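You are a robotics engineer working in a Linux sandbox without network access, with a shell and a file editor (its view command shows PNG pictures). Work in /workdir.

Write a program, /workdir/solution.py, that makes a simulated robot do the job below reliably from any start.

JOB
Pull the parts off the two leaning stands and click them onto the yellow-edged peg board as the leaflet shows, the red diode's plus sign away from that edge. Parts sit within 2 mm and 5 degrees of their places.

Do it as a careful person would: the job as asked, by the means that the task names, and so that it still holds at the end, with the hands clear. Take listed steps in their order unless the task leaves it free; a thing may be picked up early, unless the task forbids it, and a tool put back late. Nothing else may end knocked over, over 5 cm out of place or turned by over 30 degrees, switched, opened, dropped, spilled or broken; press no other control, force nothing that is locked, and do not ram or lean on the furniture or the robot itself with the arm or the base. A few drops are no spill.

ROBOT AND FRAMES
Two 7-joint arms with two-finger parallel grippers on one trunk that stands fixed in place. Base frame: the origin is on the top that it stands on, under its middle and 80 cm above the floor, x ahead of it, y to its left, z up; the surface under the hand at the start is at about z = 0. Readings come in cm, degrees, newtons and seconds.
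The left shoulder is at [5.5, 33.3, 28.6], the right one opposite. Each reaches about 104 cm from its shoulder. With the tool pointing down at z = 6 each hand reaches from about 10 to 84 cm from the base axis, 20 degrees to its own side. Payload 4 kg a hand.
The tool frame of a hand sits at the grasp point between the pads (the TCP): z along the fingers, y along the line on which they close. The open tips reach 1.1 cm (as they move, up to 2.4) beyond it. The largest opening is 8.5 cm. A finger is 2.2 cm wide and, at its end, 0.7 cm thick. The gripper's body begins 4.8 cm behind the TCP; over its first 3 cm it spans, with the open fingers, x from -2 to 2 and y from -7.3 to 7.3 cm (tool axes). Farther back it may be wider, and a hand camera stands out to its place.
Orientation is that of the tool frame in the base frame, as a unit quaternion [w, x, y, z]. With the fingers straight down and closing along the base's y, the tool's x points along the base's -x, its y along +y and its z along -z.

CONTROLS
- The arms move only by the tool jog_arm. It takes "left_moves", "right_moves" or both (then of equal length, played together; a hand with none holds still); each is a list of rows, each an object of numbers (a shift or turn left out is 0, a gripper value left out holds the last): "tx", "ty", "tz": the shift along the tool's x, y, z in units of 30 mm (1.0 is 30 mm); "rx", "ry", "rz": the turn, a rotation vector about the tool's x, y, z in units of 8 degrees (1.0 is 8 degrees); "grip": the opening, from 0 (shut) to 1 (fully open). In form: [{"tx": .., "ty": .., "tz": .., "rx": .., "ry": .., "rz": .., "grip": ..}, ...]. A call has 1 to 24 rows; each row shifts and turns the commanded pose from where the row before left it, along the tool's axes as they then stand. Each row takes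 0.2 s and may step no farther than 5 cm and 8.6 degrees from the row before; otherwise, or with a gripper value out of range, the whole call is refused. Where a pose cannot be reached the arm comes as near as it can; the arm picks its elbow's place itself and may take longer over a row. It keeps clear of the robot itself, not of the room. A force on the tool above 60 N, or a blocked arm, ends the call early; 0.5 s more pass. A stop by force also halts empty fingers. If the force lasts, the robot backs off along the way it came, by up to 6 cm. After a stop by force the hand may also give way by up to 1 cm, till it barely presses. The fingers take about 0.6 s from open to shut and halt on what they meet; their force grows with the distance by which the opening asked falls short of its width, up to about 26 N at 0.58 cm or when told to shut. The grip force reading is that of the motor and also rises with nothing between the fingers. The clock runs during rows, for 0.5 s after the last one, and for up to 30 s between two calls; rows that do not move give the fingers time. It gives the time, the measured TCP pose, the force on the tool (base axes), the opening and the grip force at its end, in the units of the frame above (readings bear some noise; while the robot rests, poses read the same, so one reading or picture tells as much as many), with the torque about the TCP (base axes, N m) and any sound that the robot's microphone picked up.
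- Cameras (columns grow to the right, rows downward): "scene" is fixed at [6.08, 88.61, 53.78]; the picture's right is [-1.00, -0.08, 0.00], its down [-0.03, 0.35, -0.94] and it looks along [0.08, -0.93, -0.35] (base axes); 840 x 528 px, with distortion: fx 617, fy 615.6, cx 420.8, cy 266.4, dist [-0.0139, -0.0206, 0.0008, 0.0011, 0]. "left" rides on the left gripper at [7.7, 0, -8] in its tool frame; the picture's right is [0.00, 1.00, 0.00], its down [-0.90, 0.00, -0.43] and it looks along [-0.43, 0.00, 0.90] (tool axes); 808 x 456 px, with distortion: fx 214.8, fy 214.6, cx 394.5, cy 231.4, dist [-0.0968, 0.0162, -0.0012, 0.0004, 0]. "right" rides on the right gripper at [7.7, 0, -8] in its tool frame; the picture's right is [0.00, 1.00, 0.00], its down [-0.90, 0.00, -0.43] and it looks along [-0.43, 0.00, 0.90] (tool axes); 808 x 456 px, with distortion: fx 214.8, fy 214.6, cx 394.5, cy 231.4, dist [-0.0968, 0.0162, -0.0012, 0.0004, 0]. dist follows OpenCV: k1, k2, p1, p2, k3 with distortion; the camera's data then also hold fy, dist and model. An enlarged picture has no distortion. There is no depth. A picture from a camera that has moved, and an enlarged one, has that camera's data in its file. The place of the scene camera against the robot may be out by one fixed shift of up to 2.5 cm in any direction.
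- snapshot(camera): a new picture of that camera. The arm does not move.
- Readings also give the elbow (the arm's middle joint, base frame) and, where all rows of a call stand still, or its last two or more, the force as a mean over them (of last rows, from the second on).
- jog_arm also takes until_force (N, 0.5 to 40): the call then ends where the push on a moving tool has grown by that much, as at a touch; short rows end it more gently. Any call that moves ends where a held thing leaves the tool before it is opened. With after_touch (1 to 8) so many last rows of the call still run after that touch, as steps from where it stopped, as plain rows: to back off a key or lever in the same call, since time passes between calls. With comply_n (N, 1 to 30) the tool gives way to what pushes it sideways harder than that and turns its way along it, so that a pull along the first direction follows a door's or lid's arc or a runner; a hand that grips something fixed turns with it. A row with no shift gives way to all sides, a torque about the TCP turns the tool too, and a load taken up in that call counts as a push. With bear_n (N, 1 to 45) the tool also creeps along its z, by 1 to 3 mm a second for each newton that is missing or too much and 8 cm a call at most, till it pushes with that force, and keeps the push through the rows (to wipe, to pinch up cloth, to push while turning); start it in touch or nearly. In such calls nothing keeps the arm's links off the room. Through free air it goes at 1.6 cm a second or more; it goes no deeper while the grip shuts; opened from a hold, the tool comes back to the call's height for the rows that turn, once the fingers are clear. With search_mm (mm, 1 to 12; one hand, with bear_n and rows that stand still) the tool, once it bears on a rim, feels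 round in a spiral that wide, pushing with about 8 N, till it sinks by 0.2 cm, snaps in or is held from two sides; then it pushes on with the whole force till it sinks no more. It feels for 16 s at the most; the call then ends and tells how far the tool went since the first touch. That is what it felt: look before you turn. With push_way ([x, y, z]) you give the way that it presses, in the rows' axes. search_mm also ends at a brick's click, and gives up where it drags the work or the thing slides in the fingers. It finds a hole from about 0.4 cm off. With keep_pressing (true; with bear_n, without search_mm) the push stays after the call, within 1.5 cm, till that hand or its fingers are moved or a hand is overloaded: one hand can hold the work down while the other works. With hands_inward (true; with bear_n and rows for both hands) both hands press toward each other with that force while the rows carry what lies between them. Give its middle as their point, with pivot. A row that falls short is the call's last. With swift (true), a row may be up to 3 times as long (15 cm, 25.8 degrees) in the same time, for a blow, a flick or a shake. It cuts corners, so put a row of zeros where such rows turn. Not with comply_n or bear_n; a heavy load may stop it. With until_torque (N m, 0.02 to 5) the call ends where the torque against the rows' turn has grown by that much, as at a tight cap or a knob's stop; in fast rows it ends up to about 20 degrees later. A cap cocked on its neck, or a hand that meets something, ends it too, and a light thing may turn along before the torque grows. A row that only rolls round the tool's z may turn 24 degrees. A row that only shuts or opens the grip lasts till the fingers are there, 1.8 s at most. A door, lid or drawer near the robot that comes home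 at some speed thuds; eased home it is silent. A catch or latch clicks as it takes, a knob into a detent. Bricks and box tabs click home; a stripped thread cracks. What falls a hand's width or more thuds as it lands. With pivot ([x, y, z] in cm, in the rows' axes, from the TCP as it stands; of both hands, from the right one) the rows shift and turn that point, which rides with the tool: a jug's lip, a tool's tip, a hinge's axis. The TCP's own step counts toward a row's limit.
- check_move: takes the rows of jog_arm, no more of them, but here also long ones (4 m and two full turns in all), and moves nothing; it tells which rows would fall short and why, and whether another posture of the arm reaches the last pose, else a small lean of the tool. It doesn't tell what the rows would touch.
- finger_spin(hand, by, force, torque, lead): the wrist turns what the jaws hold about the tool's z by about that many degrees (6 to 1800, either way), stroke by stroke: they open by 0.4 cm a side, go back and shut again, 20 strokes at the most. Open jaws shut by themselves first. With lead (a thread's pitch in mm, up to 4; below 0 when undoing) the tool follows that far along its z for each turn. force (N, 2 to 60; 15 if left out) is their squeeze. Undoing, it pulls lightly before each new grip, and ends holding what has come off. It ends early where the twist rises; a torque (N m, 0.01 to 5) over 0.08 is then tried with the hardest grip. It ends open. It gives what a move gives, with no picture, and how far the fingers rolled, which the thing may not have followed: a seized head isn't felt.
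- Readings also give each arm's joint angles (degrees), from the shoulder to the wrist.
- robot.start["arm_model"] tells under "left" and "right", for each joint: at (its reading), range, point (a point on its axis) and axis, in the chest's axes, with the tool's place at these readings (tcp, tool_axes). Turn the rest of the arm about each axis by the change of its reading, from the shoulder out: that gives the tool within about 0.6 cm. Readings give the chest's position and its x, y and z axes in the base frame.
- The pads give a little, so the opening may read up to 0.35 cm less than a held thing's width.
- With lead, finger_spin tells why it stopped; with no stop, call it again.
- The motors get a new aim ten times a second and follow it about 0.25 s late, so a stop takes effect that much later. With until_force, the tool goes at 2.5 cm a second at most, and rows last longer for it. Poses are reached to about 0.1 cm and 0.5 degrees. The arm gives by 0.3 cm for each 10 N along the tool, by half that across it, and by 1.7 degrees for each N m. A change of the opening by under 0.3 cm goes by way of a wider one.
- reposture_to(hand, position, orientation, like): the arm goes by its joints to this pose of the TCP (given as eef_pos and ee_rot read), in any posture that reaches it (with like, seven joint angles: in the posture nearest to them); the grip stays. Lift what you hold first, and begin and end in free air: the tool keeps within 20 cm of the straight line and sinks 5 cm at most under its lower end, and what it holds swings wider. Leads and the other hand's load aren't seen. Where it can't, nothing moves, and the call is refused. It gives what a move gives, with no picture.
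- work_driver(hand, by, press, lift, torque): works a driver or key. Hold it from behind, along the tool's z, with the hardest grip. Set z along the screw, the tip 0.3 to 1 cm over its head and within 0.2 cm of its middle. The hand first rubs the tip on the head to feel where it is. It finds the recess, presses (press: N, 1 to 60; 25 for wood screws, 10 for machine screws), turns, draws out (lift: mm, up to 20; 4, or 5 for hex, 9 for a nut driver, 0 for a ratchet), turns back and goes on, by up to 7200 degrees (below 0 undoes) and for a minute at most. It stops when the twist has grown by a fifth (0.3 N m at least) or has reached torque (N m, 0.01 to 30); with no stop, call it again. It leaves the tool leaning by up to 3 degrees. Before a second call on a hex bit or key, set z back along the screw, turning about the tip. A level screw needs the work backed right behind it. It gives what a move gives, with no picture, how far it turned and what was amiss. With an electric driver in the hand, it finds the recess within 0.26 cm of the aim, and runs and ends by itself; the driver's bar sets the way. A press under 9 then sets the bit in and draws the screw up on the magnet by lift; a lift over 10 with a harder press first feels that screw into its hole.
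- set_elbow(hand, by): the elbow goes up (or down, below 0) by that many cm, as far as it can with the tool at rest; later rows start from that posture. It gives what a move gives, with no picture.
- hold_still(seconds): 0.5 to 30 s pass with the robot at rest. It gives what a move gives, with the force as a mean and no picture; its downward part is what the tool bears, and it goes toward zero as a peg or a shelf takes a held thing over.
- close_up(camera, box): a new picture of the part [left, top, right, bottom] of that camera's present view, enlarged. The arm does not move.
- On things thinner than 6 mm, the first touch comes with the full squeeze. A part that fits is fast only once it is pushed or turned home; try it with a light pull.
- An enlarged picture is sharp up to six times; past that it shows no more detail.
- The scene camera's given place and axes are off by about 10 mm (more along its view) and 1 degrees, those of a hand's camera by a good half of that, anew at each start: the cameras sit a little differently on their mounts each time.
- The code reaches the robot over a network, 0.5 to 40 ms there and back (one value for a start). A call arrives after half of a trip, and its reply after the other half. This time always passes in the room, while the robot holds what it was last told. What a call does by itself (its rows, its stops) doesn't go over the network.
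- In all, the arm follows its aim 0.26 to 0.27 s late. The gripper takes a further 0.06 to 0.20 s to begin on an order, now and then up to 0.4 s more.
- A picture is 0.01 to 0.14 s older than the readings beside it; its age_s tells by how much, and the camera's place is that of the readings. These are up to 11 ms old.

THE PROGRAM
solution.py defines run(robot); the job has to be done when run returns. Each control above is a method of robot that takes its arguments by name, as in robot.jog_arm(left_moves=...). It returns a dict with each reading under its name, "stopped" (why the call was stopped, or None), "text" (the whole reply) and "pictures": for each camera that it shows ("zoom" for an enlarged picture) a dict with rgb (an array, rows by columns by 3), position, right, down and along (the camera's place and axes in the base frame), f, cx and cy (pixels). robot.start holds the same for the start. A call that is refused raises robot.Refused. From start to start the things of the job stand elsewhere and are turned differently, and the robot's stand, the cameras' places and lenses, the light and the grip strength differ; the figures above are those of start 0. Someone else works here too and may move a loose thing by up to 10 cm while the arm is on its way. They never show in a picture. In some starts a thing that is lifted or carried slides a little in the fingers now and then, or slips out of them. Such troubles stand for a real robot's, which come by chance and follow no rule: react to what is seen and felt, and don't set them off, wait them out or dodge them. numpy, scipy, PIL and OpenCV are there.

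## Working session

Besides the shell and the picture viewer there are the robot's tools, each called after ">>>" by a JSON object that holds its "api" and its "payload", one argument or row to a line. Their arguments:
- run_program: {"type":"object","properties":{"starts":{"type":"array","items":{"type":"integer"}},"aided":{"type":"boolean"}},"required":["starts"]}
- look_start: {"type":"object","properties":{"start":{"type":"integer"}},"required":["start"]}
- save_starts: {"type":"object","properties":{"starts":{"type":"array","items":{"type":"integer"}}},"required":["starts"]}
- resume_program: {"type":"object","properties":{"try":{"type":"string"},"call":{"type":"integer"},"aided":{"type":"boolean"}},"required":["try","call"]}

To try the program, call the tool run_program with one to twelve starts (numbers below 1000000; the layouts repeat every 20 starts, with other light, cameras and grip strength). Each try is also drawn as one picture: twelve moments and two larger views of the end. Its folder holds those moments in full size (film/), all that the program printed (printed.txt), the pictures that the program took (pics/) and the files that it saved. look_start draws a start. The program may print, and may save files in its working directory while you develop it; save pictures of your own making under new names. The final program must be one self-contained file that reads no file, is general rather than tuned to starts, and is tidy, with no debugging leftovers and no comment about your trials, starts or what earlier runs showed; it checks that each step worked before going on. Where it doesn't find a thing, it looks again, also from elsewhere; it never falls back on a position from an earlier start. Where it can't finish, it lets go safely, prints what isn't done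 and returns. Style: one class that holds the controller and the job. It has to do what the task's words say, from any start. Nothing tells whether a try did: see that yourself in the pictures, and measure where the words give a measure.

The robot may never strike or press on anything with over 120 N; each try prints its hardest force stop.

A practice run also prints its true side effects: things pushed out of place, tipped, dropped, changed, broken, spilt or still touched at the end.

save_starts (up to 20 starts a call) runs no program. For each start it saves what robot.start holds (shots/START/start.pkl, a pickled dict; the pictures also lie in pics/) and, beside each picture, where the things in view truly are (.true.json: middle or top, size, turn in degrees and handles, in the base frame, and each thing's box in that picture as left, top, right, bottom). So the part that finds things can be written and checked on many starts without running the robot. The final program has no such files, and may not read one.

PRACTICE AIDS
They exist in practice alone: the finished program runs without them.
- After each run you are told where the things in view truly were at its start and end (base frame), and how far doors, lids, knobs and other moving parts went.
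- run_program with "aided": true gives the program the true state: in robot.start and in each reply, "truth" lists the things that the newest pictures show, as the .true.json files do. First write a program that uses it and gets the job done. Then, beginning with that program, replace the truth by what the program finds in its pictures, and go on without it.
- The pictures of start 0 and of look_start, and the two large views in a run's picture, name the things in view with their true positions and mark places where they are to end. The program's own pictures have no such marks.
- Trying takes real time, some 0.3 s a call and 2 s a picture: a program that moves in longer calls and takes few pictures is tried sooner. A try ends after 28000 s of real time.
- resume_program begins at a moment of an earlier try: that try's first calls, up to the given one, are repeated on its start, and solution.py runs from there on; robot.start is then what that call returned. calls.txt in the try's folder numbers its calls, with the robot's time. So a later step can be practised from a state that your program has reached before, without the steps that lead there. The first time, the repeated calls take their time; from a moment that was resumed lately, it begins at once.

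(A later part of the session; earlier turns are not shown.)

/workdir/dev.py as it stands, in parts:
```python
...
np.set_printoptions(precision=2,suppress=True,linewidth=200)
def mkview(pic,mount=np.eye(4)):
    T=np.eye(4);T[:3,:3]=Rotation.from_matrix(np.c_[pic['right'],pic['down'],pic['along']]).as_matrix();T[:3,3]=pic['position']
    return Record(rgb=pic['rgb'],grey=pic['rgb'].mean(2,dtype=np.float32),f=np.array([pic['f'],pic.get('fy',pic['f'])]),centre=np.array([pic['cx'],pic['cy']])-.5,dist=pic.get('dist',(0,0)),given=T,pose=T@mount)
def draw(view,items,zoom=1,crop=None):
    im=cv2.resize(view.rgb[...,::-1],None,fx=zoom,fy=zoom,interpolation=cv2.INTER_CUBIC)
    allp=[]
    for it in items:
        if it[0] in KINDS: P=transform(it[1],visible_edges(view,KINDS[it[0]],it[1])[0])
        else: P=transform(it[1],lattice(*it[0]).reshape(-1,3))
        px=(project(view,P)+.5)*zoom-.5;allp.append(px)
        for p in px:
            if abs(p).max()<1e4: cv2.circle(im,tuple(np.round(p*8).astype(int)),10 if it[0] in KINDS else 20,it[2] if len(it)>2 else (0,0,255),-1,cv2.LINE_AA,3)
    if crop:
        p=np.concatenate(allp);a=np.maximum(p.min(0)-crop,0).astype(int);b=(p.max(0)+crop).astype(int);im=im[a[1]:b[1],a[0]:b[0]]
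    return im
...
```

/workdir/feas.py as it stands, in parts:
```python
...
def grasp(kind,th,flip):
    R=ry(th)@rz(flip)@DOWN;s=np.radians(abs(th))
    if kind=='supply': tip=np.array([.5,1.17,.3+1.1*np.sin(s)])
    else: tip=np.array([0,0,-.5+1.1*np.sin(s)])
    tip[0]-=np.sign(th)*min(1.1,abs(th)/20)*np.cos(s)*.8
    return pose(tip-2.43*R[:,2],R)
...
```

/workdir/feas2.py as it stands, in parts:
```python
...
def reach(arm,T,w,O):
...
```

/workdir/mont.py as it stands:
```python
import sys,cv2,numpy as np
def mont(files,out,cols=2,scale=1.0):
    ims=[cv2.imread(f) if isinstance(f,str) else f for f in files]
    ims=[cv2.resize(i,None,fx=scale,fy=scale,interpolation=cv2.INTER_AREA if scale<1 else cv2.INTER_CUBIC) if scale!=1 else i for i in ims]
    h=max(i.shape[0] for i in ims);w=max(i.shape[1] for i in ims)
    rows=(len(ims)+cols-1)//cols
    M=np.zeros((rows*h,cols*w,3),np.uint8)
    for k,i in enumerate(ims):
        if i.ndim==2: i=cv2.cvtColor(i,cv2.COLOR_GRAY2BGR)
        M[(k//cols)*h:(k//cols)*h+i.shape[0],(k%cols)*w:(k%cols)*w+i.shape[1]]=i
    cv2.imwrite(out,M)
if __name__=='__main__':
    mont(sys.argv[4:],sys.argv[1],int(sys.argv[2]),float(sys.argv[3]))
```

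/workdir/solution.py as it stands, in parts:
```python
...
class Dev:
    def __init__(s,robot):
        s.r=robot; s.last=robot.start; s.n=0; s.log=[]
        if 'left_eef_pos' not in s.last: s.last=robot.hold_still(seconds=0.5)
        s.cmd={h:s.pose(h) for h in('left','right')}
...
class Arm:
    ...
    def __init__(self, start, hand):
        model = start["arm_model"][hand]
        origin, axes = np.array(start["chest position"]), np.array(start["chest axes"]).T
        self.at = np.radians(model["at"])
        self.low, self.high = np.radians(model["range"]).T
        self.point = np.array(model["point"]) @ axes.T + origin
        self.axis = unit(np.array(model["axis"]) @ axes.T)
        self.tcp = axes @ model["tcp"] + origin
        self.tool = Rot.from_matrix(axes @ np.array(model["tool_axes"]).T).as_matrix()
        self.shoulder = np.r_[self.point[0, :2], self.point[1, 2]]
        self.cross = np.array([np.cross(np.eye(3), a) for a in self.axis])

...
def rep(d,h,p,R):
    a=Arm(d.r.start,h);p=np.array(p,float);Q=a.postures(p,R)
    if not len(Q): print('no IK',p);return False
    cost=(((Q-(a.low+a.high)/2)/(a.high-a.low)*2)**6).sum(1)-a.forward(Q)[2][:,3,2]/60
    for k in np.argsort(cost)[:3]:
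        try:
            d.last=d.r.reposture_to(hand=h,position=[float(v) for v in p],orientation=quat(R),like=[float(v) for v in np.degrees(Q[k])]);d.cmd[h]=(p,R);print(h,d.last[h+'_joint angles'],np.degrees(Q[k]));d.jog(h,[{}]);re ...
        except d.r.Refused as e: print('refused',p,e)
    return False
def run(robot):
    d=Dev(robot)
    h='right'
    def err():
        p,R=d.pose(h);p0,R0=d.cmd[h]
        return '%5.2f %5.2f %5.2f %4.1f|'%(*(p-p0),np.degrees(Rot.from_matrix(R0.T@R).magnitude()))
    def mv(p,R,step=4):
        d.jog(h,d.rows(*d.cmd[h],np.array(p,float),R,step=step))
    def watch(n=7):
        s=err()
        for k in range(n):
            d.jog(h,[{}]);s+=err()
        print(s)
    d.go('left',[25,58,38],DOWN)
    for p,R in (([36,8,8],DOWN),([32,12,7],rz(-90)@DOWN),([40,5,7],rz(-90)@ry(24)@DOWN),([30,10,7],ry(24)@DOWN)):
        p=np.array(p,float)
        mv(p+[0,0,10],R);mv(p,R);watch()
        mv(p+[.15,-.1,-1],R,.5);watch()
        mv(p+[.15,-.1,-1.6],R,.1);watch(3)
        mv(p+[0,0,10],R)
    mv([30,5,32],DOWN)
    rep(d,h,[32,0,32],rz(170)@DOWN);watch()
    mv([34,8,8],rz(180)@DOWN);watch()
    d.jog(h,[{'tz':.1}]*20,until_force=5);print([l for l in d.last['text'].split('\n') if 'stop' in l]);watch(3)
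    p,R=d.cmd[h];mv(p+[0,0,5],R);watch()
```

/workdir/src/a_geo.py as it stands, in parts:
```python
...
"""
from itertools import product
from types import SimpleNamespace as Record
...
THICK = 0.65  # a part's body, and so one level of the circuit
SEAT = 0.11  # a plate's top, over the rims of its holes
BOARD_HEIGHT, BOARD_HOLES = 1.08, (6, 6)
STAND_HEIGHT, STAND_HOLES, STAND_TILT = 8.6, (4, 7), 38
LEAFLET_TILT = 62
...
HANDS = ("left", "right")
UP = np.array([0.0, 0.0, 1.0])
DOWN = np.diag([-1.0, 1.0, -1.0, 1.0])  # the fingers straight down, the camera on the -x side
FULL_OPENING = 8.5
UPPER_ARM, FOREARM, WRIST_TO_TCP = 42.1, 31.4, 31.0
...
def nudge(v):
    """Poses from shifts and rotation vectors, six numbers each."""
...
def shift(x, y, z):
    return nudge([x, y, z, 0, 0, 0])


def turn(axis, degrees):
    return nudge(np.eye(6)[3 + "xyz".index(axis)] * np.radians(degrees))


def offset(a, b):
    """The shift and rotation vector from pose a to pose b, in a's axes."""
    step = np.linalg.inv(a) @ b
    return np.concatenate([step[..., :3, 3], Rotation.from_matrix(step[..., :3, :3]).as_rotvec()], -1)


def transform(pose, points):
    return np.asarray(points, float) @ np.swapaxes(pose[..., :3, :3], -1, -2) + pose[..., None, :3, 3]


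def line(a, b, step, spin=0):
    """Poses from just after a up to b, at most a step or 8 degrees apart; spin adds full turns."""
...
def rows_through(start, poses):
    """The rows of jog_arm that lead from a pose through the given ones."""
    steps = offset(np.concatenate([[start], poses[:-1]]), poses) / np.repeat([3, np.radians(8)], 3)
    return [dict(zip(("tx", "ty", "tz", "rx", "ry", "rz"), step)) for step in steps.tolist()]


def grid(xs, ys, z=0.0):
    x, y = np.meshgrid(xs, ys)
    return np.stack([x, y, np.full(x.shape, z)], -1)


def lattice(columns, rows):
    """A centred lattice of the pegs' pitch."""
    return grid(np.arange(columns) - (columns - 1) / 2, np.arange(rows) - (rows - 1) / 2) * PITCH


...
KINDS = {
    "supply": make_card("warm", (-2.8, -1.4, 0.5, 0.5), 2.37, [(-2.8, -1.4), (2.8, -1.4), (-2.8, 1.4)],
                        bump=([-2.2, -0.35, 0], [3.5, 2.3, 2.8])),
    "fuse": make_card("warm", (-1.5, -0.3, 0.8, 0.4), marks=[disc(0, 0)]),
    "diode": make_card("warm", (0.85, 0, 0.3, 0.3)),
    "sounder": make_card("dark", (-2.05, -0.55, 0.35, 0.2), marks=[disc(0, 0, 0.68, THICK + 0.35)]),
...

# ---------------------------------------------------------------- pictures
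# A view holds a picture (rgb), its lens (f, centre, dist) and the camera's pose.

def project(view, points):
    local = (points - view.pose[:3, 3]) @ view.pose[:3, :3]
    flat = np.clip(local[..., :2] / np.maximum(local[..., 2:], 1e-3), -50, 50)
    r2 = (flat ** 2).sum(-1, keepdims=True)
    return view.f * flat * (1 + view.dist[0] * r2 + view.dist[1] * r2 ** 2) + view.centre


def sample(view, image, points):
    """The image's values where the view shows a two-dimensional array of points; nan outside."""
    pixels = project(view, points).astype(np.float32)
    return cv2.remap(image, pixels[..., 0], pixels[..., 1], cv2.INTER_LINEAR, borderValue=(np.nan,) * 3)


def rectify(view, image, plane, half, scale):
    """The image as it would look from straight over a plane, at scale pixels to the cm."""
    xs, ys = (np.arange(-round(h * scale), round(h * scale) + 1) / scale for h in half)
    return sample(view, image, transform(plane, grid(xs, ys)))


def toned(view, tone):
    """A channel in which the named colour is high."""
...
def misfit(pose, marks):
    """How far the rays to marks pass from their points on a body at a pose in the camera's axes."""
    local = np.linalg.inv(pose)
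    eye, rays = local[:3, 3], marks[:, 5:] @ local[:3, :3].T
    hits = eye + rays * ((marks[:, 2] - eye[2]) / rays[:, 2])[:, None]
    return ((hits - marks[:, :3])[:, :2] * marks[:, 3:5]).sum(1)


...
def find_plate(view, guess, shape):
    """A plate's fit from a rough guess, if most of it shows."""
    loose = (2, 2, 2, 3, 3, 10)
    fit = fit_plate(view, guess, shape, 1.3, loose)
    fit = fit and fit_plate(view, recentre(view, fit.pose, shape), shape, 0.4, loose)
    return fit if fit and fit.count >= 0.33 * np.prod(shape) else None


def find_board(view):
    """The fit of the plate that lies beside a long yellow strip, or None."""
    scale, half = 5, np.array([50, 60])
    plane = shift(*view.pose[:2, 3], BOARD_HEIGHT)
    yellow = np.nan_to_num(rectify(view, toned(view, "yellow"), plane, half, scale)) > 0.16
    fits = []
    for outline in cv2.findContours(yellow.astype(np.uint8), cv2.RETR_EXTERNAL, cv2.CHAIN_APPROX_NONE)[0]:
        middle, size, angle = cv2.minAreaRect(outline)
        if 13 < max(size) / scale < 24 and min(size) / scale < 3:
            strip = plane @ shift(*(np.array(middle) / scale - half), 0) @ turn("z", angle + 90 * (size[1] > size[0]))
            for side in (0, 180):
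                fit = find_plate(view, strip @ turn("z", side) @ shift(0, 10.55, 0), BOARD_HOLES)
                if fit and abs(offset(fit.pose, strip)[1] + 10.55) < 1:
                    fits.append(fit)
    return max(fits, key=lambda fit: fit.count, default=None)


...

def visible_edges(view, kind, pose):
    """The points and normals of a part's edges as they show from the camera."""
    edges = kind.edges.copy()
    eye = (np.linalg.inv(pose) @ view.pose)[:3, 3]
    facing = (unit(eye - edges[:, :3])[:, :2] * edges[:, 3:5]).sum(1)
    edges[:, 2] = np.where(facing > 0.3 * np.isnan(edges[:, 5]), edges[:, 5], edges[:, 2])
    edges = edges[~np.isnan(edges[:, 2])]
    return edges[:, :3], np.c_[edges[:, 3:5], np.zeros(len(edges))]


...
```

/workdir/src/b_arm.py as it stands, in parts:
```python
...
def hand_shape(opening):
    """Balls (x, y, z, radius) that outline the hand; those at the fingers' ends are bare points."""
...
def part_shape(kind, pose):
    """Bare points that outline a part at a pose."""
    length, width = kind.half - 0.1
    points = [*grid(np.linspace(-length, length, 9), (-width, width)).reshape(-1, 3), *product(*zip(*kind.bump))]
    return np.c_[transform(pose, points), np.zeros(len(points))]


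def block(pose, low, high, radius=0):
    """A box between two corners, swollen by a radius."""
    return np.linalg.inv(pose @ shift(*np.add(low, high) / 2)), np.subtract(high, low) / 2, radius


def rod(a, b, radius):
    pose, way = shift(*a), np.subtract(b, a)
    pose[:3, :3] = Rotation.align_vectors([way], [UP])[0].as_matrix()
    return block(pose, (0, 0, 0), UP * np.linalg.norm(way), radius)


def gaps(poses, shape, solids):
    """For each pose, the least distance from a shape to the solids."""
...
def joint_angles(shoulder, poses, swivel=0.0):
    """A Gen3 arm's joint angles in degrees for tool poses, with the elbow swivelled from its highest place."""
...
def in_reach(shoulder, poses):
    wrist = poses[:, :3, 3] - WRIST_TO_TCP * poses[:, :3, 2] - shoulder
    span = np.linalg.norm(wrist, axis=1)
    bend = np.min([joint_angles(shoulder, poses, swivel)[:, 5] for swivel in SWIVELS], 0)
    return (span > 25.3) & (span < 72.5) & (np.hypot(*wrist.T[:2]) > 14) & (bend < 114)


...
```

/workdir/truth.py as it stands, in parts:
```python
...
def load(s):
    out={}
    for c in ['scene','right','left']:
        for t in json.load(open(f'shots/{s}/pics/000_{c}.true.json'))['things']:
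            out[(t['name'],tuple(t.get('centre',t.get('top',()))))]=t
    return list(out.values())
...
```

```bash
cd /workdir && python - <<'EOF'
s=open('/workdir/src/a_geo.py').read()
a=s.index('def find_board(view):');b=s.index('def visible_edges')
new='''def board_guesses(view):
    """The poses that the board may have on either side of each long yellow strip in view."""
    scale, half, guesses = 5, np.array([50, 60]), []
    plane = shift(*view.pose[:2, 3], BOARD_HEIGHT)
    yellow = np.nan_to_num(rectify(view, toned(view, "yellow"), plane, half, scale)) > 0.16
    for outline in cv2.findContours(yellow.astype(np.uint8), cv2.RETR_EXTERNAL, cv2.CHAIN_APPROX_NONE)[0]:
        middle, size, angle = cv2.minAreaRect(outline)
        if 13 < max(size) / scale < 24 and min(size) / scale < 3:
            strip = plane @ shift(*(np.array(middle) / scale - half), 0) @ turn("z", angle + 90 * (size[1] > size[0]))
            guesses += [strip @ turn("z", side) @ shift(0, YELLOW_EDGE, 0) for side in (0, 180)]
    return sorted(guesses, key=lambda pose: -pose[0, 3])


def has_yellow_edge(view, board):
    """Whether yellow shows along the board's front, and not along its back."""
    band = grid(np.arange(-8, 8.1, 0.5), np.arange(-0.6, 0.61, 0.1) - YELLOW_EDGE, SEAT)
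    front, back = ((np.nan_to_num(sample(view, toned(view, "yellow"), transform(pose, band))) > 0.16).any(0).mean()
                   for pose in (board, board @ turn("z", 180)))
    return front > back + 0.25


def stand_guesses(views, board):
    """Poses around the board at which dark holes and light bars alternate as on a stand, likeliest first."""
    scale, half, border = 3, 36, 12
    points = grid(lattice(4, 1)[0, :, 0], lattice(1, 15)[:, 0, 1] / 2)
    slope = shift(0, 0, STAND_HEIGHT) @ turn("x", STAND_TILT)
    headings, side = np.arange(-120, -59, 3), 2 * half * scale + 1
    scores = np.zeros((len(headings), side, side))
    for view in views:
        shade = cv2.GaussianBlur(toned(view, "dark"), (0, 0), 0.8)
        layers = [rectify(view, shade, shift(*board[:2, 3], z), [half + border] * 2, scale)
                  for z in transform(slope, points[:, 0])[:, 2]]
        for score, heading in zip(scores, headings):
            places = np.round((transform(turn("z", heading) @ slope, points)[..., :2] + border) * scale).astype(int)
            dark = np.array([[layer[v:v + side, u:u + side] for u, v in row] for layer, row in zip(layers, places)])
            score += np.nan_to_num(np.clip(dark[1::2] - np.maximum(dark[:-1:2], dark[2::2]), -0.02, 0.08)).mean((0, 1))
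    best, guesses = scores.max(0), []
    for _ in range(4):
        u, v = cv2.minMaxLoc(best)[3]
        place = board[:2, 3] + np.array([u, v]) / scale - half
        guesses.append(shift(*place, 0) @ turn("z", headings[scores[:, v, u].argmax()]) @ slope)
        cv2.circle(best, (u, v), 14 * scale, -9, -1)
    return guesses


def find_leaflet(views, board):
    """The leaning plane behind the board on which the views agree best."""
    images = [cv2.GaussianBlur(view.grey, (0, 0), 1) - cv2.GaussianBlur(view.grey, (0, 0), 4) for view in views]
    sheet = grid(np.arange(-22, 22, 0.4), np.arange(0, 22, 0.4))

    def agreement(plane):
        prints = np.nan_to_num([np.tanh(sample(view, image, transform(plane, sheet)) / 15)
                                for view, image in zip(views, images)])
        return (prints.sum(0) ** 2).sum() - (prints ** 2).sum()

    return max((shift(board[0, 3] + distance, board[1, 3], 0) @ turn("z", heading) @ turn("x", LEAFLET_TILT)
                for distance in np.arange(11, 36, 0.5) for heading in np.arange(-104, -75, 2)), key=agreement)


'''
s=s[:a]+new+s[b:]
s=s.replace('STAND_HEIGHT, STAND_HOLES','YELLOW_EDGE = 10.55  # from the board\'s origin\nSTAND_HEIGHT, STAND_HOLES',1)
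s=s.replace('''def project(view, points):''','''def camera_pose(picture):
    pose = shift(*picture["position"])
    pose[:3, :3] = Rotation.from_matrix(np.c_[picture["right"], picture["down"], picture["along"]]).as_matrix()
    return pose


def make_view(picture, mount):
    """A view of a picture; the mount is how the camera sits against its stated place."""
    stated = camera_pose(picture)
    return Record(rgb=picture["rgb"], grey=picture["rgb"].mean(2, dtype=np.float32), dist=picture.get("dist", (0, 0)),
                  f=np.array([picture["f"], picture.get("fy", picture["f"])]),
                  centre=np.array([picture["cx"], picture["cy"]]) - 0.5, stated=stated, pose=stated @ mount)


def project(view, points):''')
s=s.replace("# A view holds a picture (rgb), its lens (f, centre, dist) and the camera's pose.\n","")
open('/workdir/src/a_geo.py','w').write(s)
s=open('/workdir/dev.py').read()
a=s.index('def mkview');b=s.index('def draw')
s=s[:a]+'def mkview(pic,mount=np.eye(4)): return make_view(pic,mount)\n'+s[b:]
open('/workdir/dev.py','w').write(s)
EOF
cat > src/c_class.py <<'EOF'


class CircuitBuilder:
    """Works with one hand at a time while the other is parked.

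    A plate is a record of a pose and its holes; a part is a record of its name, the plate that it
    lies on and its pose (place) on that plate.  The grip of a held part is its pose in the tool.
    """

    def __init__(self, robot):
        self.robot, self.state = robot, robot.start
        self.hand = HANDS[1]
        self.aims = {hand: self.tool(hand) for hand in HANDS}
        self.openings = dict.fromkeys(HANDS, FULL_OPENING)
        self.shoulders = {hand: np.add(robot.start["chest position"], robot.start["arm_model"][hand]["point"][0] * (1 - UP))
                          for hand in HANDS}
        self.cameras = {hand: np.linalg.inv(self.tool(hand)) @ camera_pose(robot.start["pictures"][hand])
                        for hand in HANDS}
        self.mounts = {hand: np.eye(4) for hand in HANDS}
        self.parked = set()
        self.table = Record(pose=np.eye(4), holes=None)
        self.board = Record(pose=None, holes=BOARD_HOLES)
        self.stands, self.leaflet, self.parts = [], None, []
        self.held = self.grip = None
        self.snaps = 0

    # ------------------------------------------------------------ moving

    def tool(self, hand=None):
        hand = hand or self.hand
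        pose = shift(*self.state[hand + "_eef_pos"])
        pose[:3, :3] = Rotation.from_quat(np.roll(self.state[hand + "_ee_rot"], -1)).as_matrix()
        return pose

    def send(self, rows, **options):
        self.state = self.robot.jog_arm(**{self.hand + "_moves": rows}, **options)
        self.snaps += "snap" in self.state["text"]
        return self.state["stopped"]

    def jog(self, poses, trust=0.25, **options):
        """Goes through the poses, and tells if it got there unstopped.

        The rows are steps from the robot's own aim, which cannot be read; the belief about it
        leans toward each reading by the given trust.
        """
        rows = rows_through(self.aims[self.hand], poses)
        for first in range(0, len(rows), 24):
            if self.send(rows[first:first + 24], **options):
                self.aims[self.hand] = self.tool()
                return False
        self.aims[self.hand] = poses[-1] @ nudge(trust * offset(poses[-1], self.tool()))
        return True

    def creep(self, goal, step=0.4, force=10, trust=0.25):
        """Goes straight and slowly to a pose, and tells if it got there without a touch."""
        return self.jog(line(self.aims[self.hand], goal, step), trust, until_force=force)

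    def settle(self, goal):
        """Creeps to a pose and works off what friction leaves of the way."""
        for _ in range(4):
            if not self.creep(goal, trust=0.5) or np.linalg.norm(offset(goal, self.tool())[:3]) < 0.07:
                break

    def set_opening(self, opening):
        if opening != self.openings[self.hand]:
            self.openings[self.hand] = opening
            self.send([{"grip": min(opening / FULL_OPENING, 1)}, {}])

    def solids(self, hand):
        """All that a hand has to keep clear of."""
        found = [block(np.eye(4), (-200, -200, -50), (200, 200, 0)),
                 rod((0, 0, 0), (0, 0, 4), 4), rod((-8, 0, 8.5), (4, 0, 8.5), 2.8), rod((-1, 0, 8), (-14, 0, 80), 2)]
        found += [rod(shoulder * (1, 1, 0), shoulder + 14 * UP, 4.9) for shoulder in self.shoulders.values()]
        other = HANDS[hand == HANDS[0]]
        if other not in self.parked and hand == self.hand:
            tool, elbow = self.tool(other), self.state[other + "_elbow"]
            palm, wrist = transform(tool, [(0, 0, -8), (0, 0, -WRIST_TO_TCP)])
            found += [rod(self.shoulders[other], elbow, 5), rod(elbow, wrist, 5), rod(wrist, palm, 10)]
        if self.board.pose is not None:
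            found.append(block(self.board.pose, (-10.3, -11, -2), (10.3, 10.4, SEAT)))
        if self.leaflet is None:
            found.append(block(np.eye(4), (-200, -200, 0), (200, 200, 18)))
            found.append(block(np.eye(4), (52, -200, 0), (200, 200, 25)))
        else:
            found.append(block(self.leaflet, (-40, 0, -20), (40, 30.5, 0.5)))
        for stand in self.stands:
            found.append(block(stand.pose, (-7, -11.5, -8), (7, 11.3, SEAT)))
            ground = shift(*stand.pose[:2, 3], 0) @ turn("z", -90)
            outside = np.sign(offset(ground, self.board.pose)[0]) * -37
            found.append(block(ground, (outside - 27, -60, 0), (outside + 27, 60, 7)))
        for part in self.parts:
            if part is not self.held:
                kind, pose = KINDS[part.name], part.plate.pose @ part.place
                found += [block(pose, (*-kind.half, 0), (*kind.half, THICK)), block(pose, *kind.bump)]
        return found

    def shape(self):
        """The outline of the working hand and what it holds."""
        if self.held is None:
            return hand_shape(self.openings[self.hand])
        return np.r_[hand_shape(self.grasp.width), part_shape(KINDS[self.held.name], self.grip)]

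    def room(self, hand, poses, shape, solids):
        """For each pose, the gap around the hand; -inf where it is out of reach."""
        room, reached = np.full(len(poses), -np.inf), in_reach(self.shoulders[hand], poses)
        room[reached] = gaps(poses[reached], shape, solids)
        return room

    def exits(self, pose, shape, solids):
        """Poses in the open that a straight shift from a pose leads to: the nearest few at each height."""
        least = min(0, gaps(pose[None], shape, solids)[0]) - 0.05
        found = []
        for height in (0, 2, 4, 7, 10, 14, 19, 25):
            ends = nudge(np.c_[ASIDE, np.full(len(ASIDE), height), np.zeros((len(ASIDE), 3))]) @ pose
            ends = ends[self.room(self.hand, ends, shape, solids + [LOW_THINGS]) > TRAVEL_GAP]
            found += islice((end for end in ends[:12]
                             if self.room(self.hand, line(pose, end, 0.7), shape, solids).min() > least), 3)
        return found

    def swing(self, start, goal, roll):
        """The straight way between poses, the way round that does not wind the wrist past its stop."""
        for spin in (0, 1, -1):
            poses = line(start, goal, 3, spin)
            rolls = np.unwrap([roll, *joint_angles(self.shoulders[self.hand], poses)[:, 6]], period=360)
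            if abs(rolls[-1]) < 184 and np.abs(rolls[1:]).max() < max(190, abs(rolls[1]) + 5):
                return poses
        return None

    def routes(self, start, goal):
        """Free ways between poses, the shortest first: a slow leg out, a swing in the open, a slow leg in."""
        shape, solids = self.shape(), self.solids(self.hand)
        roll = self.state[self.hand + "_joint angles"][6]
        step = offset(start, goal)
        if np.linalg.norm(step[:3]) < 9 and np.linalg.norm(step[3:]) < 0.25:
            least = min(0, *gaps(np.array([start, goal]), shape, solids)) - 0.05
            if self.room(self.hand, line(start, goal, 0.7), shape, solids).min() > least:
                yield [line(start, goal, 0.5)], [True]
        pairs = product(self.exits(start, shape, solids), self.exits(goal, shape, solids))
        for a, b in sorted(pairs, key=lambda pair: np.linalg.norm(np.diff(np.array([start, *pair, goal])[:, :3, 3], axis=0), axis=1) @ (1.5, 1, 1.5)):
            middle = self.swing(a, b, roll)
            if middle is not None and self.room(self.hand, middle, shape, solids + [LOW_THINGS]).min() > TRAVEL_GAP:
                yield [line(start, a, 0.8), middle, line(b, goal, 0.8)], [True, False, True]

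    def confirmed(self, legs):
        """Whether the robot itself finds all of a route in reach."""
        poses = np.concatenate([leg[::-1][::len(leg) // 7 + 1][::-1] for leg in legs])
        rows = rows_through(self.aims[self.hand], poses)
        return "fall short" not in self.robot.check_move(**{self.hand + "_moves": rows})["text"]

    def follow(self, goal):
        """Takes the best route to a pose, and tells if there was one."""
        for legs, slow in islice(self.routes(self.aims[self.hand], goal), 0, 16, 3):
            if self.confirmed(legs):
                for leg, careful in zip(legs, slow):
                    if np.abs(offset(self.aims[self.hand], leg[-1])).max() < 0.01:
                        continue
                    if not self.jog(leg, **({"until_force": 12} if careful else {})):
                        raise RuntimeError("the %s hand was stopped on its way: %s" % (self.hand, self.state["stopped"]))
                return True
        return False

    def hub(self, pose):
        """An upright pose high before the shoulder, headed like the given one."""
        shoulder = self.shoulders[self.hand]
        bearing = np.arctan2(*(pose[:2, 3] - shoulder[:2])[::-1])
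        return shift(*shoulder[:2], 32) @ turn("z", np.degrees(bearing)) @ shift(34, 0, 0) @ turn("z", 180) @ DOWN

    def reposture(self, goal):
        """Goes by the joints to a high pose, with the elbow up and the wrist unwound."""
        like = joint_angles(self.shoulders[self.hand], goal[None])[0]
        self.state = self.robot.reposture_to(hand=self.hand, position=goal[:3, 3].tolist(), like=like.tolist(),
                                             orientation=np.roll(Rotation.from_matrix(goal[:3, :3]).as_quat(), 1).tolist())
        self.aims[self.hand] = goal

    def travel(self, goal):
        """Goes to a pose, if need be by way of the hubs."""
        if self.follow(goal):
            return
        if self.follow(self.hub(self.aims[self.hand])) and self.follow(goal):
            return
        if self.follow(self.hub(goal)) and self.follow(goal):
            return
        raise RuntimeError("the %s hand finds no way to %s" % (self.hand, goal[:3, 3].round(1)))

    def park(self):
        shoulder = self.shoulders[self.hand]
        self.travel(self.hub(shift(*(shoulder + (1, 1.6 * np.sign(shoulder[1]), 0)))))
        self.parked.add(self.hand)

    def use(self, hand):
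        """Makes a hand the working one and parks the other."""
        self.hand = HANDS[hand == HANDS[0]]
        if self.hand not in self.parked:
            self.park()
        self.hand = hand
        self.parked.discard(hand)

    # ------------------------------------------------------------ looking

    def snapshot(self):
        return make_view(self.robot.snapshot(camera=self.hand)["pictures"][self.hand], self.mounts[self.hand])

    def zoom(self, pose, half):
        """An enlarged view of a patch of a plane."""
        lens = make_view(self.robot.start["pictures"][self.hand], np.eye(4))
        lens.pose = self.tool() @ self.cameras[self.hand] @ self.mounts[self.hand]
        pixels = project(lens, transform(pose, grid((-half[0], half[0]), (-half[1], half[1])).reshape(-1, 3)))
        size = np.array(lens.rgb.shape[1::-1])
        box = np.r_[np.clip(pixels.min(0), 0, size - 60), np.clip(pixels.max(0), 60, size)]
        picture = self.robot.close_up(camera=self.hand, box=box.astype(int).tolist())["pictures"]["zoom"]
        return make_view(picture, self.mounts[self.hand])

    def viewpoints(self, target):
        """Open poses from which the camera faces a plane, and how poor and far each is."""
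        lean, bearing, roll, away = np.array(list(product((0, 15, 30, 45), range(0, 360, 45), range(0, 360, 30),
                                                          (30, 38, 48)))).T
        turns = Rotation.from_euler("ZYZ", np.c_[bearing, lean, roll - bearing], degrees=True).as_rotvec()
        back = -self.cameras[self.hand][:3, 3] - away[:, None] * UP
        poses = target @ nudge(np.c_[0 * back, turns]) @ DOWN @ nudge(np.c_[back, 0 * turns])
        way = offset(self.aims[self.hand], poses)
        costs = ((lean / 22) ** 2 + (away - 30) / 8 + np.linalg.norm(way[:, :3], axis=1) / 40
                 + np.linalg.norm(way[:, 3:], axis=1) / 3 + (joint_angles(self.shoulders[self.hand], poses)[:, 6] / 150) ** 4
                 + 4 * (1 + poses[:, 2, 2]))
        free = self.room(self.hand, poses, self.shape(), self.solids(self.hand) + [LOW_THINGS]) > TRAVEL_GAP + 1
        return poses[free], costs[free]

    def looks(self, target, count):
        """Goes to one viewpoint of a plane after another, each unlike the ones before."""
        poses, costs = self.viewpoints(target)
        for _ in range(min(count, len(poses))):
            pose = poses[costs.argmin()]
            way = offset(pose, poses)
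            costs += 4 * np.exp(-(way[:, 3:] ** 2).sum(1) - (way[:, :3] ** 2).sum(1) / 400)
            if self.follow(pose):
                yield pose

    def find_board(self):
        """Looks for the board by its yellow edge, first from where the hand is."""
        around = self.board.pose if self.board.pose is not None else shift(30, self.shoulders[self.hand][1] / 2 + 12, 0)
        for _ in chain([None], self.looks(around, 4)):
            for guess in board_guesses(self.snapshot()):
                view = self.zoom(guess, (12, 12))
                fit = find_plate(view, guess, BOARD_HOLES)
                if fit and has_yellow_edge(view, fit.pose):
                    self.board.pose = fit.pose
                    return True
        return False

    def calibrate(self):
        """Finds how the hand's camera is mounted from views of the board; returns wide views taken meanwhile."""
        poses, costs = self.viewpoints(self.board.pose)
        axes, seen, wide = poses[:, :3, :3], [], []
        for _ in range(min(12, len(poses))):
            sets = np.array([axes] + [np.broadcast_to(turned, axes.shape) for turned, _, _ in seen])
            spread = sets - sets.mean(0)
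            gain = np.linalg.slogdet(np.einsum("snij,snik->njk", spread, spread) + 0.05 * np.eye(3))[1]
            best = (gain - 0.3 * costs).argmax()
            costs[best] += 9
            if not self.follow(poses[best]):
                continue
            view = self.zoom(self.board.pose, (12, 12))
            fit = find_plate(view, self.board.pose, BOARD_HOLES)
            if fit and has_yellow_edge(view, fit.pose):
                seen.append((axes[best], view.stated, fit.marks))
                wide.append(self.snapshot())
                self.mounts[self.hand], self.board.pose, miss = fit_mount(seen, fit.pose)
                if miss > 0.06:  # the board has been moved between the views
                    seen, self.board.pose = [], fit.pose
                if len(seen) == 4:
                    return [Record(**{**vars(view), "pose": view.stated @ self.mounts[self.hand]}) for view in wide]
            elif self.find_board():
                seen = []
        raise RuntimeError("the %s camera gets too few views of the board" % self.hand)

    def survey(self):
        """Finds the board, the leaflet, the stands and the parts on them."""
        pictures = self.robot.start["pictures"]
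        for self.hand in HANDS:
            self.reposture(self.hub(shift(*(self.shoulders[self.hand] + (1, 1.6 * np.sign(self.shoulders[self.hand][1]), 0)))))
            self.parked.add(self.hand)
        views = []
        for hand in HANDS[::-1]:
            self.use(hand)
            if self.board.pose is None and not self.find_board():
                continue
            views += self.calibrate()
        self.note("board", self.board.pose)
        leaflet = find_leaflet(views, self.board.pose)
        self.note("leaflet", leaflet)
        for guess in stand_guesses(views, self.board.pose):
            self.note("guess", guess)
            if len(self.stands) == 2:
                break
            for _ in self.looks(guess, 2):
                view = self.zoom(guess, (10, 14))
                fit = find_plate(view, guess, STAND_HOLES)
                if fit:
                    self.note("stand", fit.pose, fit.count)
                    self.stands.append(Record(pose=fit.pose, holes=STAND_HOLES))
                    break
        self.leaflet = leaflet
EOF
cat >> src/b_arm.py <<'EOF'


LOW_THINGS = block(np.eye(4), (-200, -200, 0), (200, 200, 3.5))  # the board and its parts, wherever they are
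TRAVEL_GAP = 1.5
ASIDE = np.array(sorted(product((0, 3, -3, 7, -7, 12, -12), repeat=2), key=np.linalg.norm))
EOF
python - <<'EOF'
s=open('/workdir/src/a_geo.py').read()
s=s.replace("from itertools import product","from itertools import chain, islice, product")
s=s.replace('''def board_guesses(view):''','''def fit_mount(seen, board):
    """The camera's mount and the board's pose that explain the marks of several views, and the worst view's miss."""
    level = shift(*board[:2, 3], BOARD_HEIGHT) @ turn("z", np.degrees(np.arctan2(board[1, 0], board[0, 0])))
    leeway = np.array([1, 1, 1, 0.02, 0.02, 0.02, 5, 5, 0.2, 0.01, 0.01, 0.3])

    def misses(v):
        return [misfit(np.linalg.inv(stated @ nudge(v[:6])) @ level @ nudge(v[6:]), marks) for _, stated, marks in seen]

    v = least_squares(lambda v: np.r_[np.concatenate(misses(v)) / 0.1, v / leeway], np.zeros(12), x_scale=leeway).x
    return nudge(v[:6]), level @ nudge(v[6:]), max(np.sqrt(np.mean(miss ** 2)) for miss in misses(v))


def board_guesses(view):''')
open('/workdir/src/a_geo.py','w').write(s)
EOF
cat > src/x_dev.py <<'EOF'


import pickle, time, traceback, sys
np.set_printoptions(precision=2, suppress=True, linewidth=200)
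def six(T):
    return np.r_[T[:3,3],Rotation.from_matrix(T[:3,:3]).as_euler('ZYX',degrees=True)].round(2)
def dv(a,b):
    v=offset(a,b);return np.r_[v[:3],np.degrees(v[3:])].round(2)
class Spy:
    def __init__(s,robot,log):
        s.r=robot;s.start=robot.start;s.Refused=robot.Refused;s.log=log;s.n=0;s.low=99;s.t=0;s.fmax=0
    def __getattr__(s,name):
        def call(**kw):
            s.n+=1
            r=getattr(s.r,name)(**kw)
            if 't' in r: s.t=r['t']
            extra=[l for l in r['text'].split('\n') if not l.startswith(('left','right','chest','head','t:'))]
            if name=='check_move':
                if 'fall short' in r['text']: s.log('  CHECK',r['text'][:260].replace('\n',' '))
            elif name not in('snapshot','close_up'):
                s.low=min(s.low,r['left_elbow'][2],r['right_elbow'][2])
                extra=[e[:120] for e in extra if e and 'mean' not in e]
                if extra: s.log('  %s'%name,extra)
            return r
        return call
class Dev(CircuitBuilder):
    def __init__(s,robot):
        s.lines=open('log.txt','w');s.views=[]
        super().__init__(Spy(robot,s.note));s.t0=time.time()
    def note(s,*a):
        print('[%d %.0f %s]'%(s.robot.n,s.robot.t,s.hand[0]),*[six(x) if getattr(x,'shape',0)==(4,4) else x for x in a],file=s.lines,flush=True)
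    def keep(s,v):
        f=sys._getframe(2)
        s.views.append(dict({k:x for k,x in vars(v).items() if k!='grey'},tag=f.f_code.co_name,hand=s.hand,n=s.robot.n,board=s.board.pose,stands=[x.pose for x in s.stands],grip=s.grip,held=s.held and s.held.name,
            camera=s.cameras[s.hand],parts=[(p.name,p.plate.pose@p.place) for p in s.parts if p is not s.held],opening=s.openings[s.hand]));return v
    def snapshot(s): return s.keep(super().snapshot())
    def zoom(s,*a): return s.keep(super().zoom(*a))
    def follow(s,goal):
        ok=super().follow(goal)
        s.note('follow',sys._getframe(1).f_code.co_name,goal,ok and np.round(s.state[s.hand+'_joint angles']).astype(int),ok and dv(goal,s.tool())[:3]);return ok
    def calibrate(s):
        r=super().calibrate();s.note('mount',dv(np.eye(4),s.mounts[s.hand]),s.board.pose);return r
def run(robot):
    d=Dev(robot)
    try: MAIN(d)
    except Exception:
        d.note(traceback.format_exc());print(traceback.format_exc()[-400:])
    d.note('end: real %.0f s, lowest elbow %.0f'%(time.time()-d.t0,d.robot.low))
    pickle.dump(dict(views=d.views,mounts=d.mounts,board=d.board.pose,stands=[x.pose for x in d.stands],leaflet=d.leaflet),open('log.pkl','wb'))
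EOF
cat > build.sh <<'EOF'
#!/bin/bash
cd /workdir
cat src/[a-w]_*.py src/x_dev.py > solution.py
echo "def MAIN(d): ${1:-d.build()}" >> solution.py
python -c "import ast;ast.parse(open('/workdir/solution.py').read())"
EOF
chmod +x build.sh; ./build.sh "d.survey()"
```

```text
(no output)
```

>>> {"api": "run_program", "payload": {
  "starts": [12]
}}

```text
start 12: the program ran to its end; ended at 306 s after 331 calls; force stops 0; side effects: none; picture: runs/019_start12/film.png
truly, at the start (base frame, cm): yellow-edged peg board middle [35.8, 9.4, 0.8], turned -92.0 degrees; supply block middle [16.3, 33.3, 5.4], turned -89.0 degrees; fuse card middle [16.9, 23.5, 4.8], turned 1.0 degrees; sounder card middle [27.7, 34.9, 13.5], turned 1.0 degrees; resistor card middle [27.8, 29.3, 13.5], turned 1.0 degrees; long link middle [23.5, -10.4, 6.5], turned 8.0 degrees; medium link middle [32.3, -9.1, 13.4], turned 8.0 degrees; diode card middle [27.9, 23.7, 13.5], turned 1.0 degrees; long link middle [24.3, -15.9, 6.5], turned 8.0 degrees; medium link middle [33.1, -14.7, 13.4], turned 8.0 degrees; medium link middle [22.9, -21.8, 4.8], turned 8.0 degrees; medium link middle [33.8, -20.2, 13.4], turned 8.0 degrees; short link middle [22.4, 26.4, 9.1], turned 1.0 degrees; short link middle [28.4, -21.0, 9.1], turned 8.0 degrees; leaflet middle [61.1, 5.3, 13.3], turned -83.0 degrees; link stand middle [28.0, -15.4, 7.8], turned -82.0 degrees
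truly, at the end (base frame, cm): yellow-edged peg board middle [35.8, 9.4, 0.8], turned -92.0 degrees; supply block middle [16.3, 33.3, 5.4], turned -89.0 degrees; fuse card middle [16.9, 23.5, 4.8], turned 1.0 degrees; sounder card middle [27.7, 34.9, 13.5], turned 1.0 degrees; resistor card middle [27.8, 29.3, 13.5], turned 1.0 degrees; long link middle [23.5, -10.4, 6.5], turned 8.0 degrees; medium link middle [32.3, -9.1, 13.4], turned 8.0 degrees; diode card middle [27.9, 23.7, 13.5], turned 1.0 degrees; long link middle [24.3, -15.9, 6.5], turned 8.0 degrees; medium link middle [33.1, -14.7, 13.4], turned 8.0 degrees; medium link middle [22.9, -21.8, 4.8], turned 8.0 degrees; medium link middle [33.8, -20.2, 13.4], turned 8.0 degrees; short link middle [22.4, 26.4, 9.1], turned 1.0 degrees; short link middle [28.4, -21.0, 9.1], turned 8.0 degrees; module stand middle [22.7, 29.2, 7.8], turned -89.0 degrees; link stand middle [28.0, -15.4, 7.8], turned -82.0 degrees
truly, parts that move: fan switch slides from 0 (shut) to 6 (open) mm: 0 at the start, 0 to 0 on the way, 0 at the end; speed knob turns from 0 (shut) to 180 (open) degrees: -0 at the start, -0 to -0 on the way, -0 at the end
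 survey
    views += self.calibrate()
             ~~~~~~~~~~~~~~^^
  File "solution.py", line 850, in calibrate
    r=super().calibrate();s.note('mount',dv(np.eye(4),s.mounts[s.hand]),s.board.pose);return r
  File "solution.py", line 780, in calibrate
    raise RuntimeError("the %s camera gets too few views of the board" % self.hand)
RuntimeError: the right camera gets too few views of the board
```

```bash
cd /workdir && cut -c1-200 runs/019_start12/log.txt | head -40; cat > t4.py <<'EOF'
from dev import *
def loadrun(r):
    L=pickle.load(open(glob.glob(f'/workdir/runs/{r}_*/log.pkl')[0],'rb'))
    L['views']=[Record(**v,grey=v['rgb'].mean(2,dtype=np.float32)) for v in L['views']]
    return L
if __name__=='__main__':
    L=loadrun(sys.argv[1]);V=L['views'];print([(i,v.tag,v.n) for i,v in enumerate(V)][:60])
    mont([draw(V[i],[(BOARD_HOLES,V[i].board)] if V[i].board is not None else []) for i in map(int,sys.argv[2:])],'v/a.png',2,.8)
EOF
python t4.py 019 0 1 2 3 4 5
```

```text
[6 23 r] follow looks [ 22.36  -4.5   22.01  -0.     0.   180.  ] [ -64  -24 -102  113  -26   64  -26] [-0.08  0.1   0.11]
[12 28 r] follow looks [  30.01  -12.14   22.01   90.      0.   -180.  ] [ -95  -14 -123  114  -13   59   68] [0.04 0.05 0.01]
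[17 36 r] follow looks [ 29.99   3.14  22.01 -90.     0.   180.  ] [-80 -52 -88  94 -51  89 -96] [-0.05 -0.05 -0.  ]
[22 42 r] follow calibrate [ 29.6    9.8   21.72  -1.5   -0.27 179.93] [ -84  -44 -111   84  -41   80  -27] [ 0.05  0.03 -0.03]
[28 43 r] follow looks [ 29.6    9.8   21.72  -1.5   -0.27 179.93] [ -84  -44 -111   84  -41   80  -27] [ 0.   -0.1  -0.04]
[34 48 r] follow looks [ 37.05   1.97  21.76  88.5    0.07 179.73] [-104  -33 -132   89  -25   70   65] [ 0.07 -0.07 -0.11]
[41 57 r] follow looks [  37.43   17.25   21.75  -91.5    -0.07 -179.73] [ -97  -59 -101   58  -58   97 -117] [ 0.01  0.12 -0.05]
[51 69 r] follow looks [  44.88    9.42   21.79  178.5     0.27 -179.93] [-120  -43 -150   64  -20   78  146] [0.12 0.04 0.01]
[58 78 r] follow calibrate [ 29.6    9.8   21.72  -1.5   -0.27 179.93] [ -83  -47 -105   84  -45   83  -24] [ 0.07  0.01 -0.02]
[64 79 r] follow looks [ 29.6    9.8   21.72  -1.5   -0.27 179.93] [ -83  -47 -105   84  -45   83  -24] [ 0.08  0.01 -0.04]
[68 81 r] follow calibrate [ 29.6    9.8   21.72  -1.5   -0.27 179.93] [ -83  -47 -105   84  -45   83  -24] [-0.07 -0.09 -0.02]
[73 88 r] follow calibrate [  44.88    9.42   21.79  178.5     0.27 -179.93] [-121  -42 -150   64  -20   78  146] [ 0.01 -0.    0.04]
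[80 91 r] follow looks [ 42.47   6.42  23.04 148.53   0.   179.97] [-116  -38 -142   72  -23   77  120] [-0.13  0.01 -0.08]
[88 96 r] follow looks [ 31.97   3.87  23.03  58.53  -0.03 180.  ] [ -90  -35 -117   90  -32   74   36] [ 0.01 -0.04 -0.1 ]
[94 101 r] follow looks [  32.29   17.1    23.04  -61.47    0.01 -179.97] [-90 -58 -98  64 -57  97 -88] [-0.   -0.03 -0.02]
[103 112 r] follow looks [  42.66   14.05   23.04 -151.47    0.03  179.99] [-118  -45 -151   56  -20   83  170] [ 0.03  0.   -0.09]
[111 116 r] follow calibrate [  44.88    9.42   21.79  178.5     0.27 -179.93] [-117  -44 -143   64  -25   79  150] [0.   0.04 0.11]
[118 119 r] follow looks [ 42.47   6.42  23.04 148.53   0.   179.97] [-112  -40 -135   72  -28   79  123] [0.06 0.07 0.03]
[126 124 r] follow looks [ 31.97   3.87  23.03  58.53  -0.03 180.  ] [ -87  -39 -109   90  -37   78   40] [-0.04  0.02 -0.03]
[132 129 r] follow looks [  32.29   17.1    23.04  -61.47    0.01 -179.97] [-90 -60 -93  64 -62 101 -86] [ 0.12 -0.07 -0.03]
[141 140 r] follow looks [  42.66   14.05   23.04 -151.47    0.03  179.99] [-114  -47 -140   56  -28   86  175] [ 0.12  0.15 -0.02]
[149 143 r] follow calibrate [  44.88    9.42   21.79  178.5     0.27 -179.93] [-114  -46 -134   64  -31   82  153] [0.04 0.09 0.13]
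[156 147 r] follow looks [ 42.47   6.42  23.04 148.53   0.   179.97] [-108  -43 -126   72  -34   82  128] [-0.04  0.02  0.01]
[164 152 r] follow looks [ 31.97   3.87  23.03  58.53  -0.03 180.  ] [ -84  -44 -100   90  -44   83   46] [-0.05 -0.03 -0.11]
[170 157 r] follow looks [  32.29   17.1    23.04  -61.47    0.01 -179.97] [-89 -63 -87  64 -66 104 -84] [ 0.    0.   -0.03]
[179 168 r] follow looks [  42.66   14.05   23.04 -151.47    0.03  179.99] [-113  -48 -138   56  -30   86  175] [ 0.03  0.02 -0.07]
[187 172 r] follow calibrate [  44.88    9.42   21.79  178.5     0.27 -179.93] [-113  -47 -131   64  -34   83  154] [0.08 0.05 0.02]
[194 175 r] follow looks [ 42.47   6.42  23.04 148.53   0.   179.97] [-107  -44 -124   72  -35   82  129] [0.07 0.01 0.01]
[202 180 r] follow looks [ 31.97   3.87  23.03  58.53  -0.03 180.  ] [-84 -46 -97  90 -46  85  48] [-0.07  0.03 -0.09]
[208 185 r] follow looks [  32.29   17.1    23.04  -61.47    0.01 -179.97] [-89 -64 -86  64 -67 105 -84] [-0.   -0.01  0.04]
[217 197 r] follow looks [  42.66   14.05   23.04 -151.47    0.03  179.99] [-113  -47 -139   56  -29   86  175] [ 0.03 -0.07 -0.05]
[225 206 r] follow calibrate [ 29.6    9.8   21.72  -1.5   -0.27 179.93] [-80 -55 -91  84 -55  92 -16] [-0.11  0.04 -0.06]
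[231 208 r] follow looks [ 29.27   8.8   23.01  -1.47  -0.22 179.85] [-80 -54 -90  85 -54  92 -16] [-0.06  0.13  0.15]
[237 213 r] follow looks [ 36.72   0.98  23.06  88.53   0.15 179.78] [ -95  -40 -110   89  -38   78   77] [ 0.08  0.12 -0.01]
[244 222 r] follow looks [  37.1    16.25   23.02  -91.47   -0.15 -179.78] [ -96  -65  -86   59  -69  105 -112] [-0.01 -0.03  0.11]
[253 233 r] follow looks [  44.55    8.43   23.07  178.53    0.22 -179.85] [-111  -47 -126   64  -36   85  157] [-0.09  0.01 -0.  ]
[259 240 r] follow calibrate [ 29.6    9.8   21.72  -1.5   -0.27 179.93] [-81 -58 -87  84 -59  96 -14] [ 0.05  0.02 -0.12]
[265 242 r] follow looks [ 29.27   8.8   23.01  -1.47  -0.22 179.85] [-80 -57 -86  85 -57  96 -14] [0.02 0.04 0.02]
[271 247 r] follow looks [ 36.72   0.98  23.06  88.53   0.15 179.78] [ -93  -42 -104   89  -42   81   80] [-0.06 -0.06  0.02]
[278 256 r] follow looks [  37.1    16.25   23.02  -91.47   -0.15 -179.78] [ -96  -64  -88   60  -67  104 -113] [ 0.06 -0.18  0.03]
[(0, 'find_board', 3), (1, 'find_board', 7), (2, 'find_board', 8), (3, 'find_board', 9), (4, 'find_board', 13), (5, 'find_board', 18), (6, 'find_board', 19), (7, 'calibrate', 23), (8, 'find_board', 24), (9, 'find_board', 25), (10, 'find_board', 26), (11, 'find_board', 29), (12, 'find_board', 30), (13, 'find_board', 31), (14, 'find_board', 35), (15, 'find_board', 36), (16, 'find_board', 37), (17, 'find_board', 42), (18, 'find_board', 43), (19, 'find_board', 44), (20, 'find_board', 45), (21, 'find_board', 46), (22, 'find_board', 52), (23, 'find_board', 53), (24, 'find_board', 54), (25, 'calibrate', 59), (26, 'find_board', 60), (27, 'find_board', 61), (28, 'find_board', 62), (29, 'find_board', 65), (30, 'find_board', 66), (31, 'calibrate', 69), (32, 'calibrate', 70), (33, 'calibrate', 74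), (34, 'find_board', 75), (35, 'find_board', 76), (36, 'find_board', 77), (37, 'find_board', 81), (38, 'find_board', 82), (39, 'find_board', 83), (40, 'find_board', 84), (41, 'find_board', 85), (42, 'find_board', 89), (43, 'find_board', 90), (44, 'find_board', 91), (45, 'find_board', 95), (46, 'find_board', 96), (47, 'find_board', 97), (48, 'find_board', 98), (49, 'find_board', 99), (50, 'find_board', 104), (51, 'find_board', 105), (52, 'find_board', 106), (53, 'find_board', 107), (54, 'find_board', 108), (55, 'calibrate', 112), (56, 'find_board', 113), (57, 'find_board', 114), (58, 'find_board', 115), (59, 'find_board', 119)]
```

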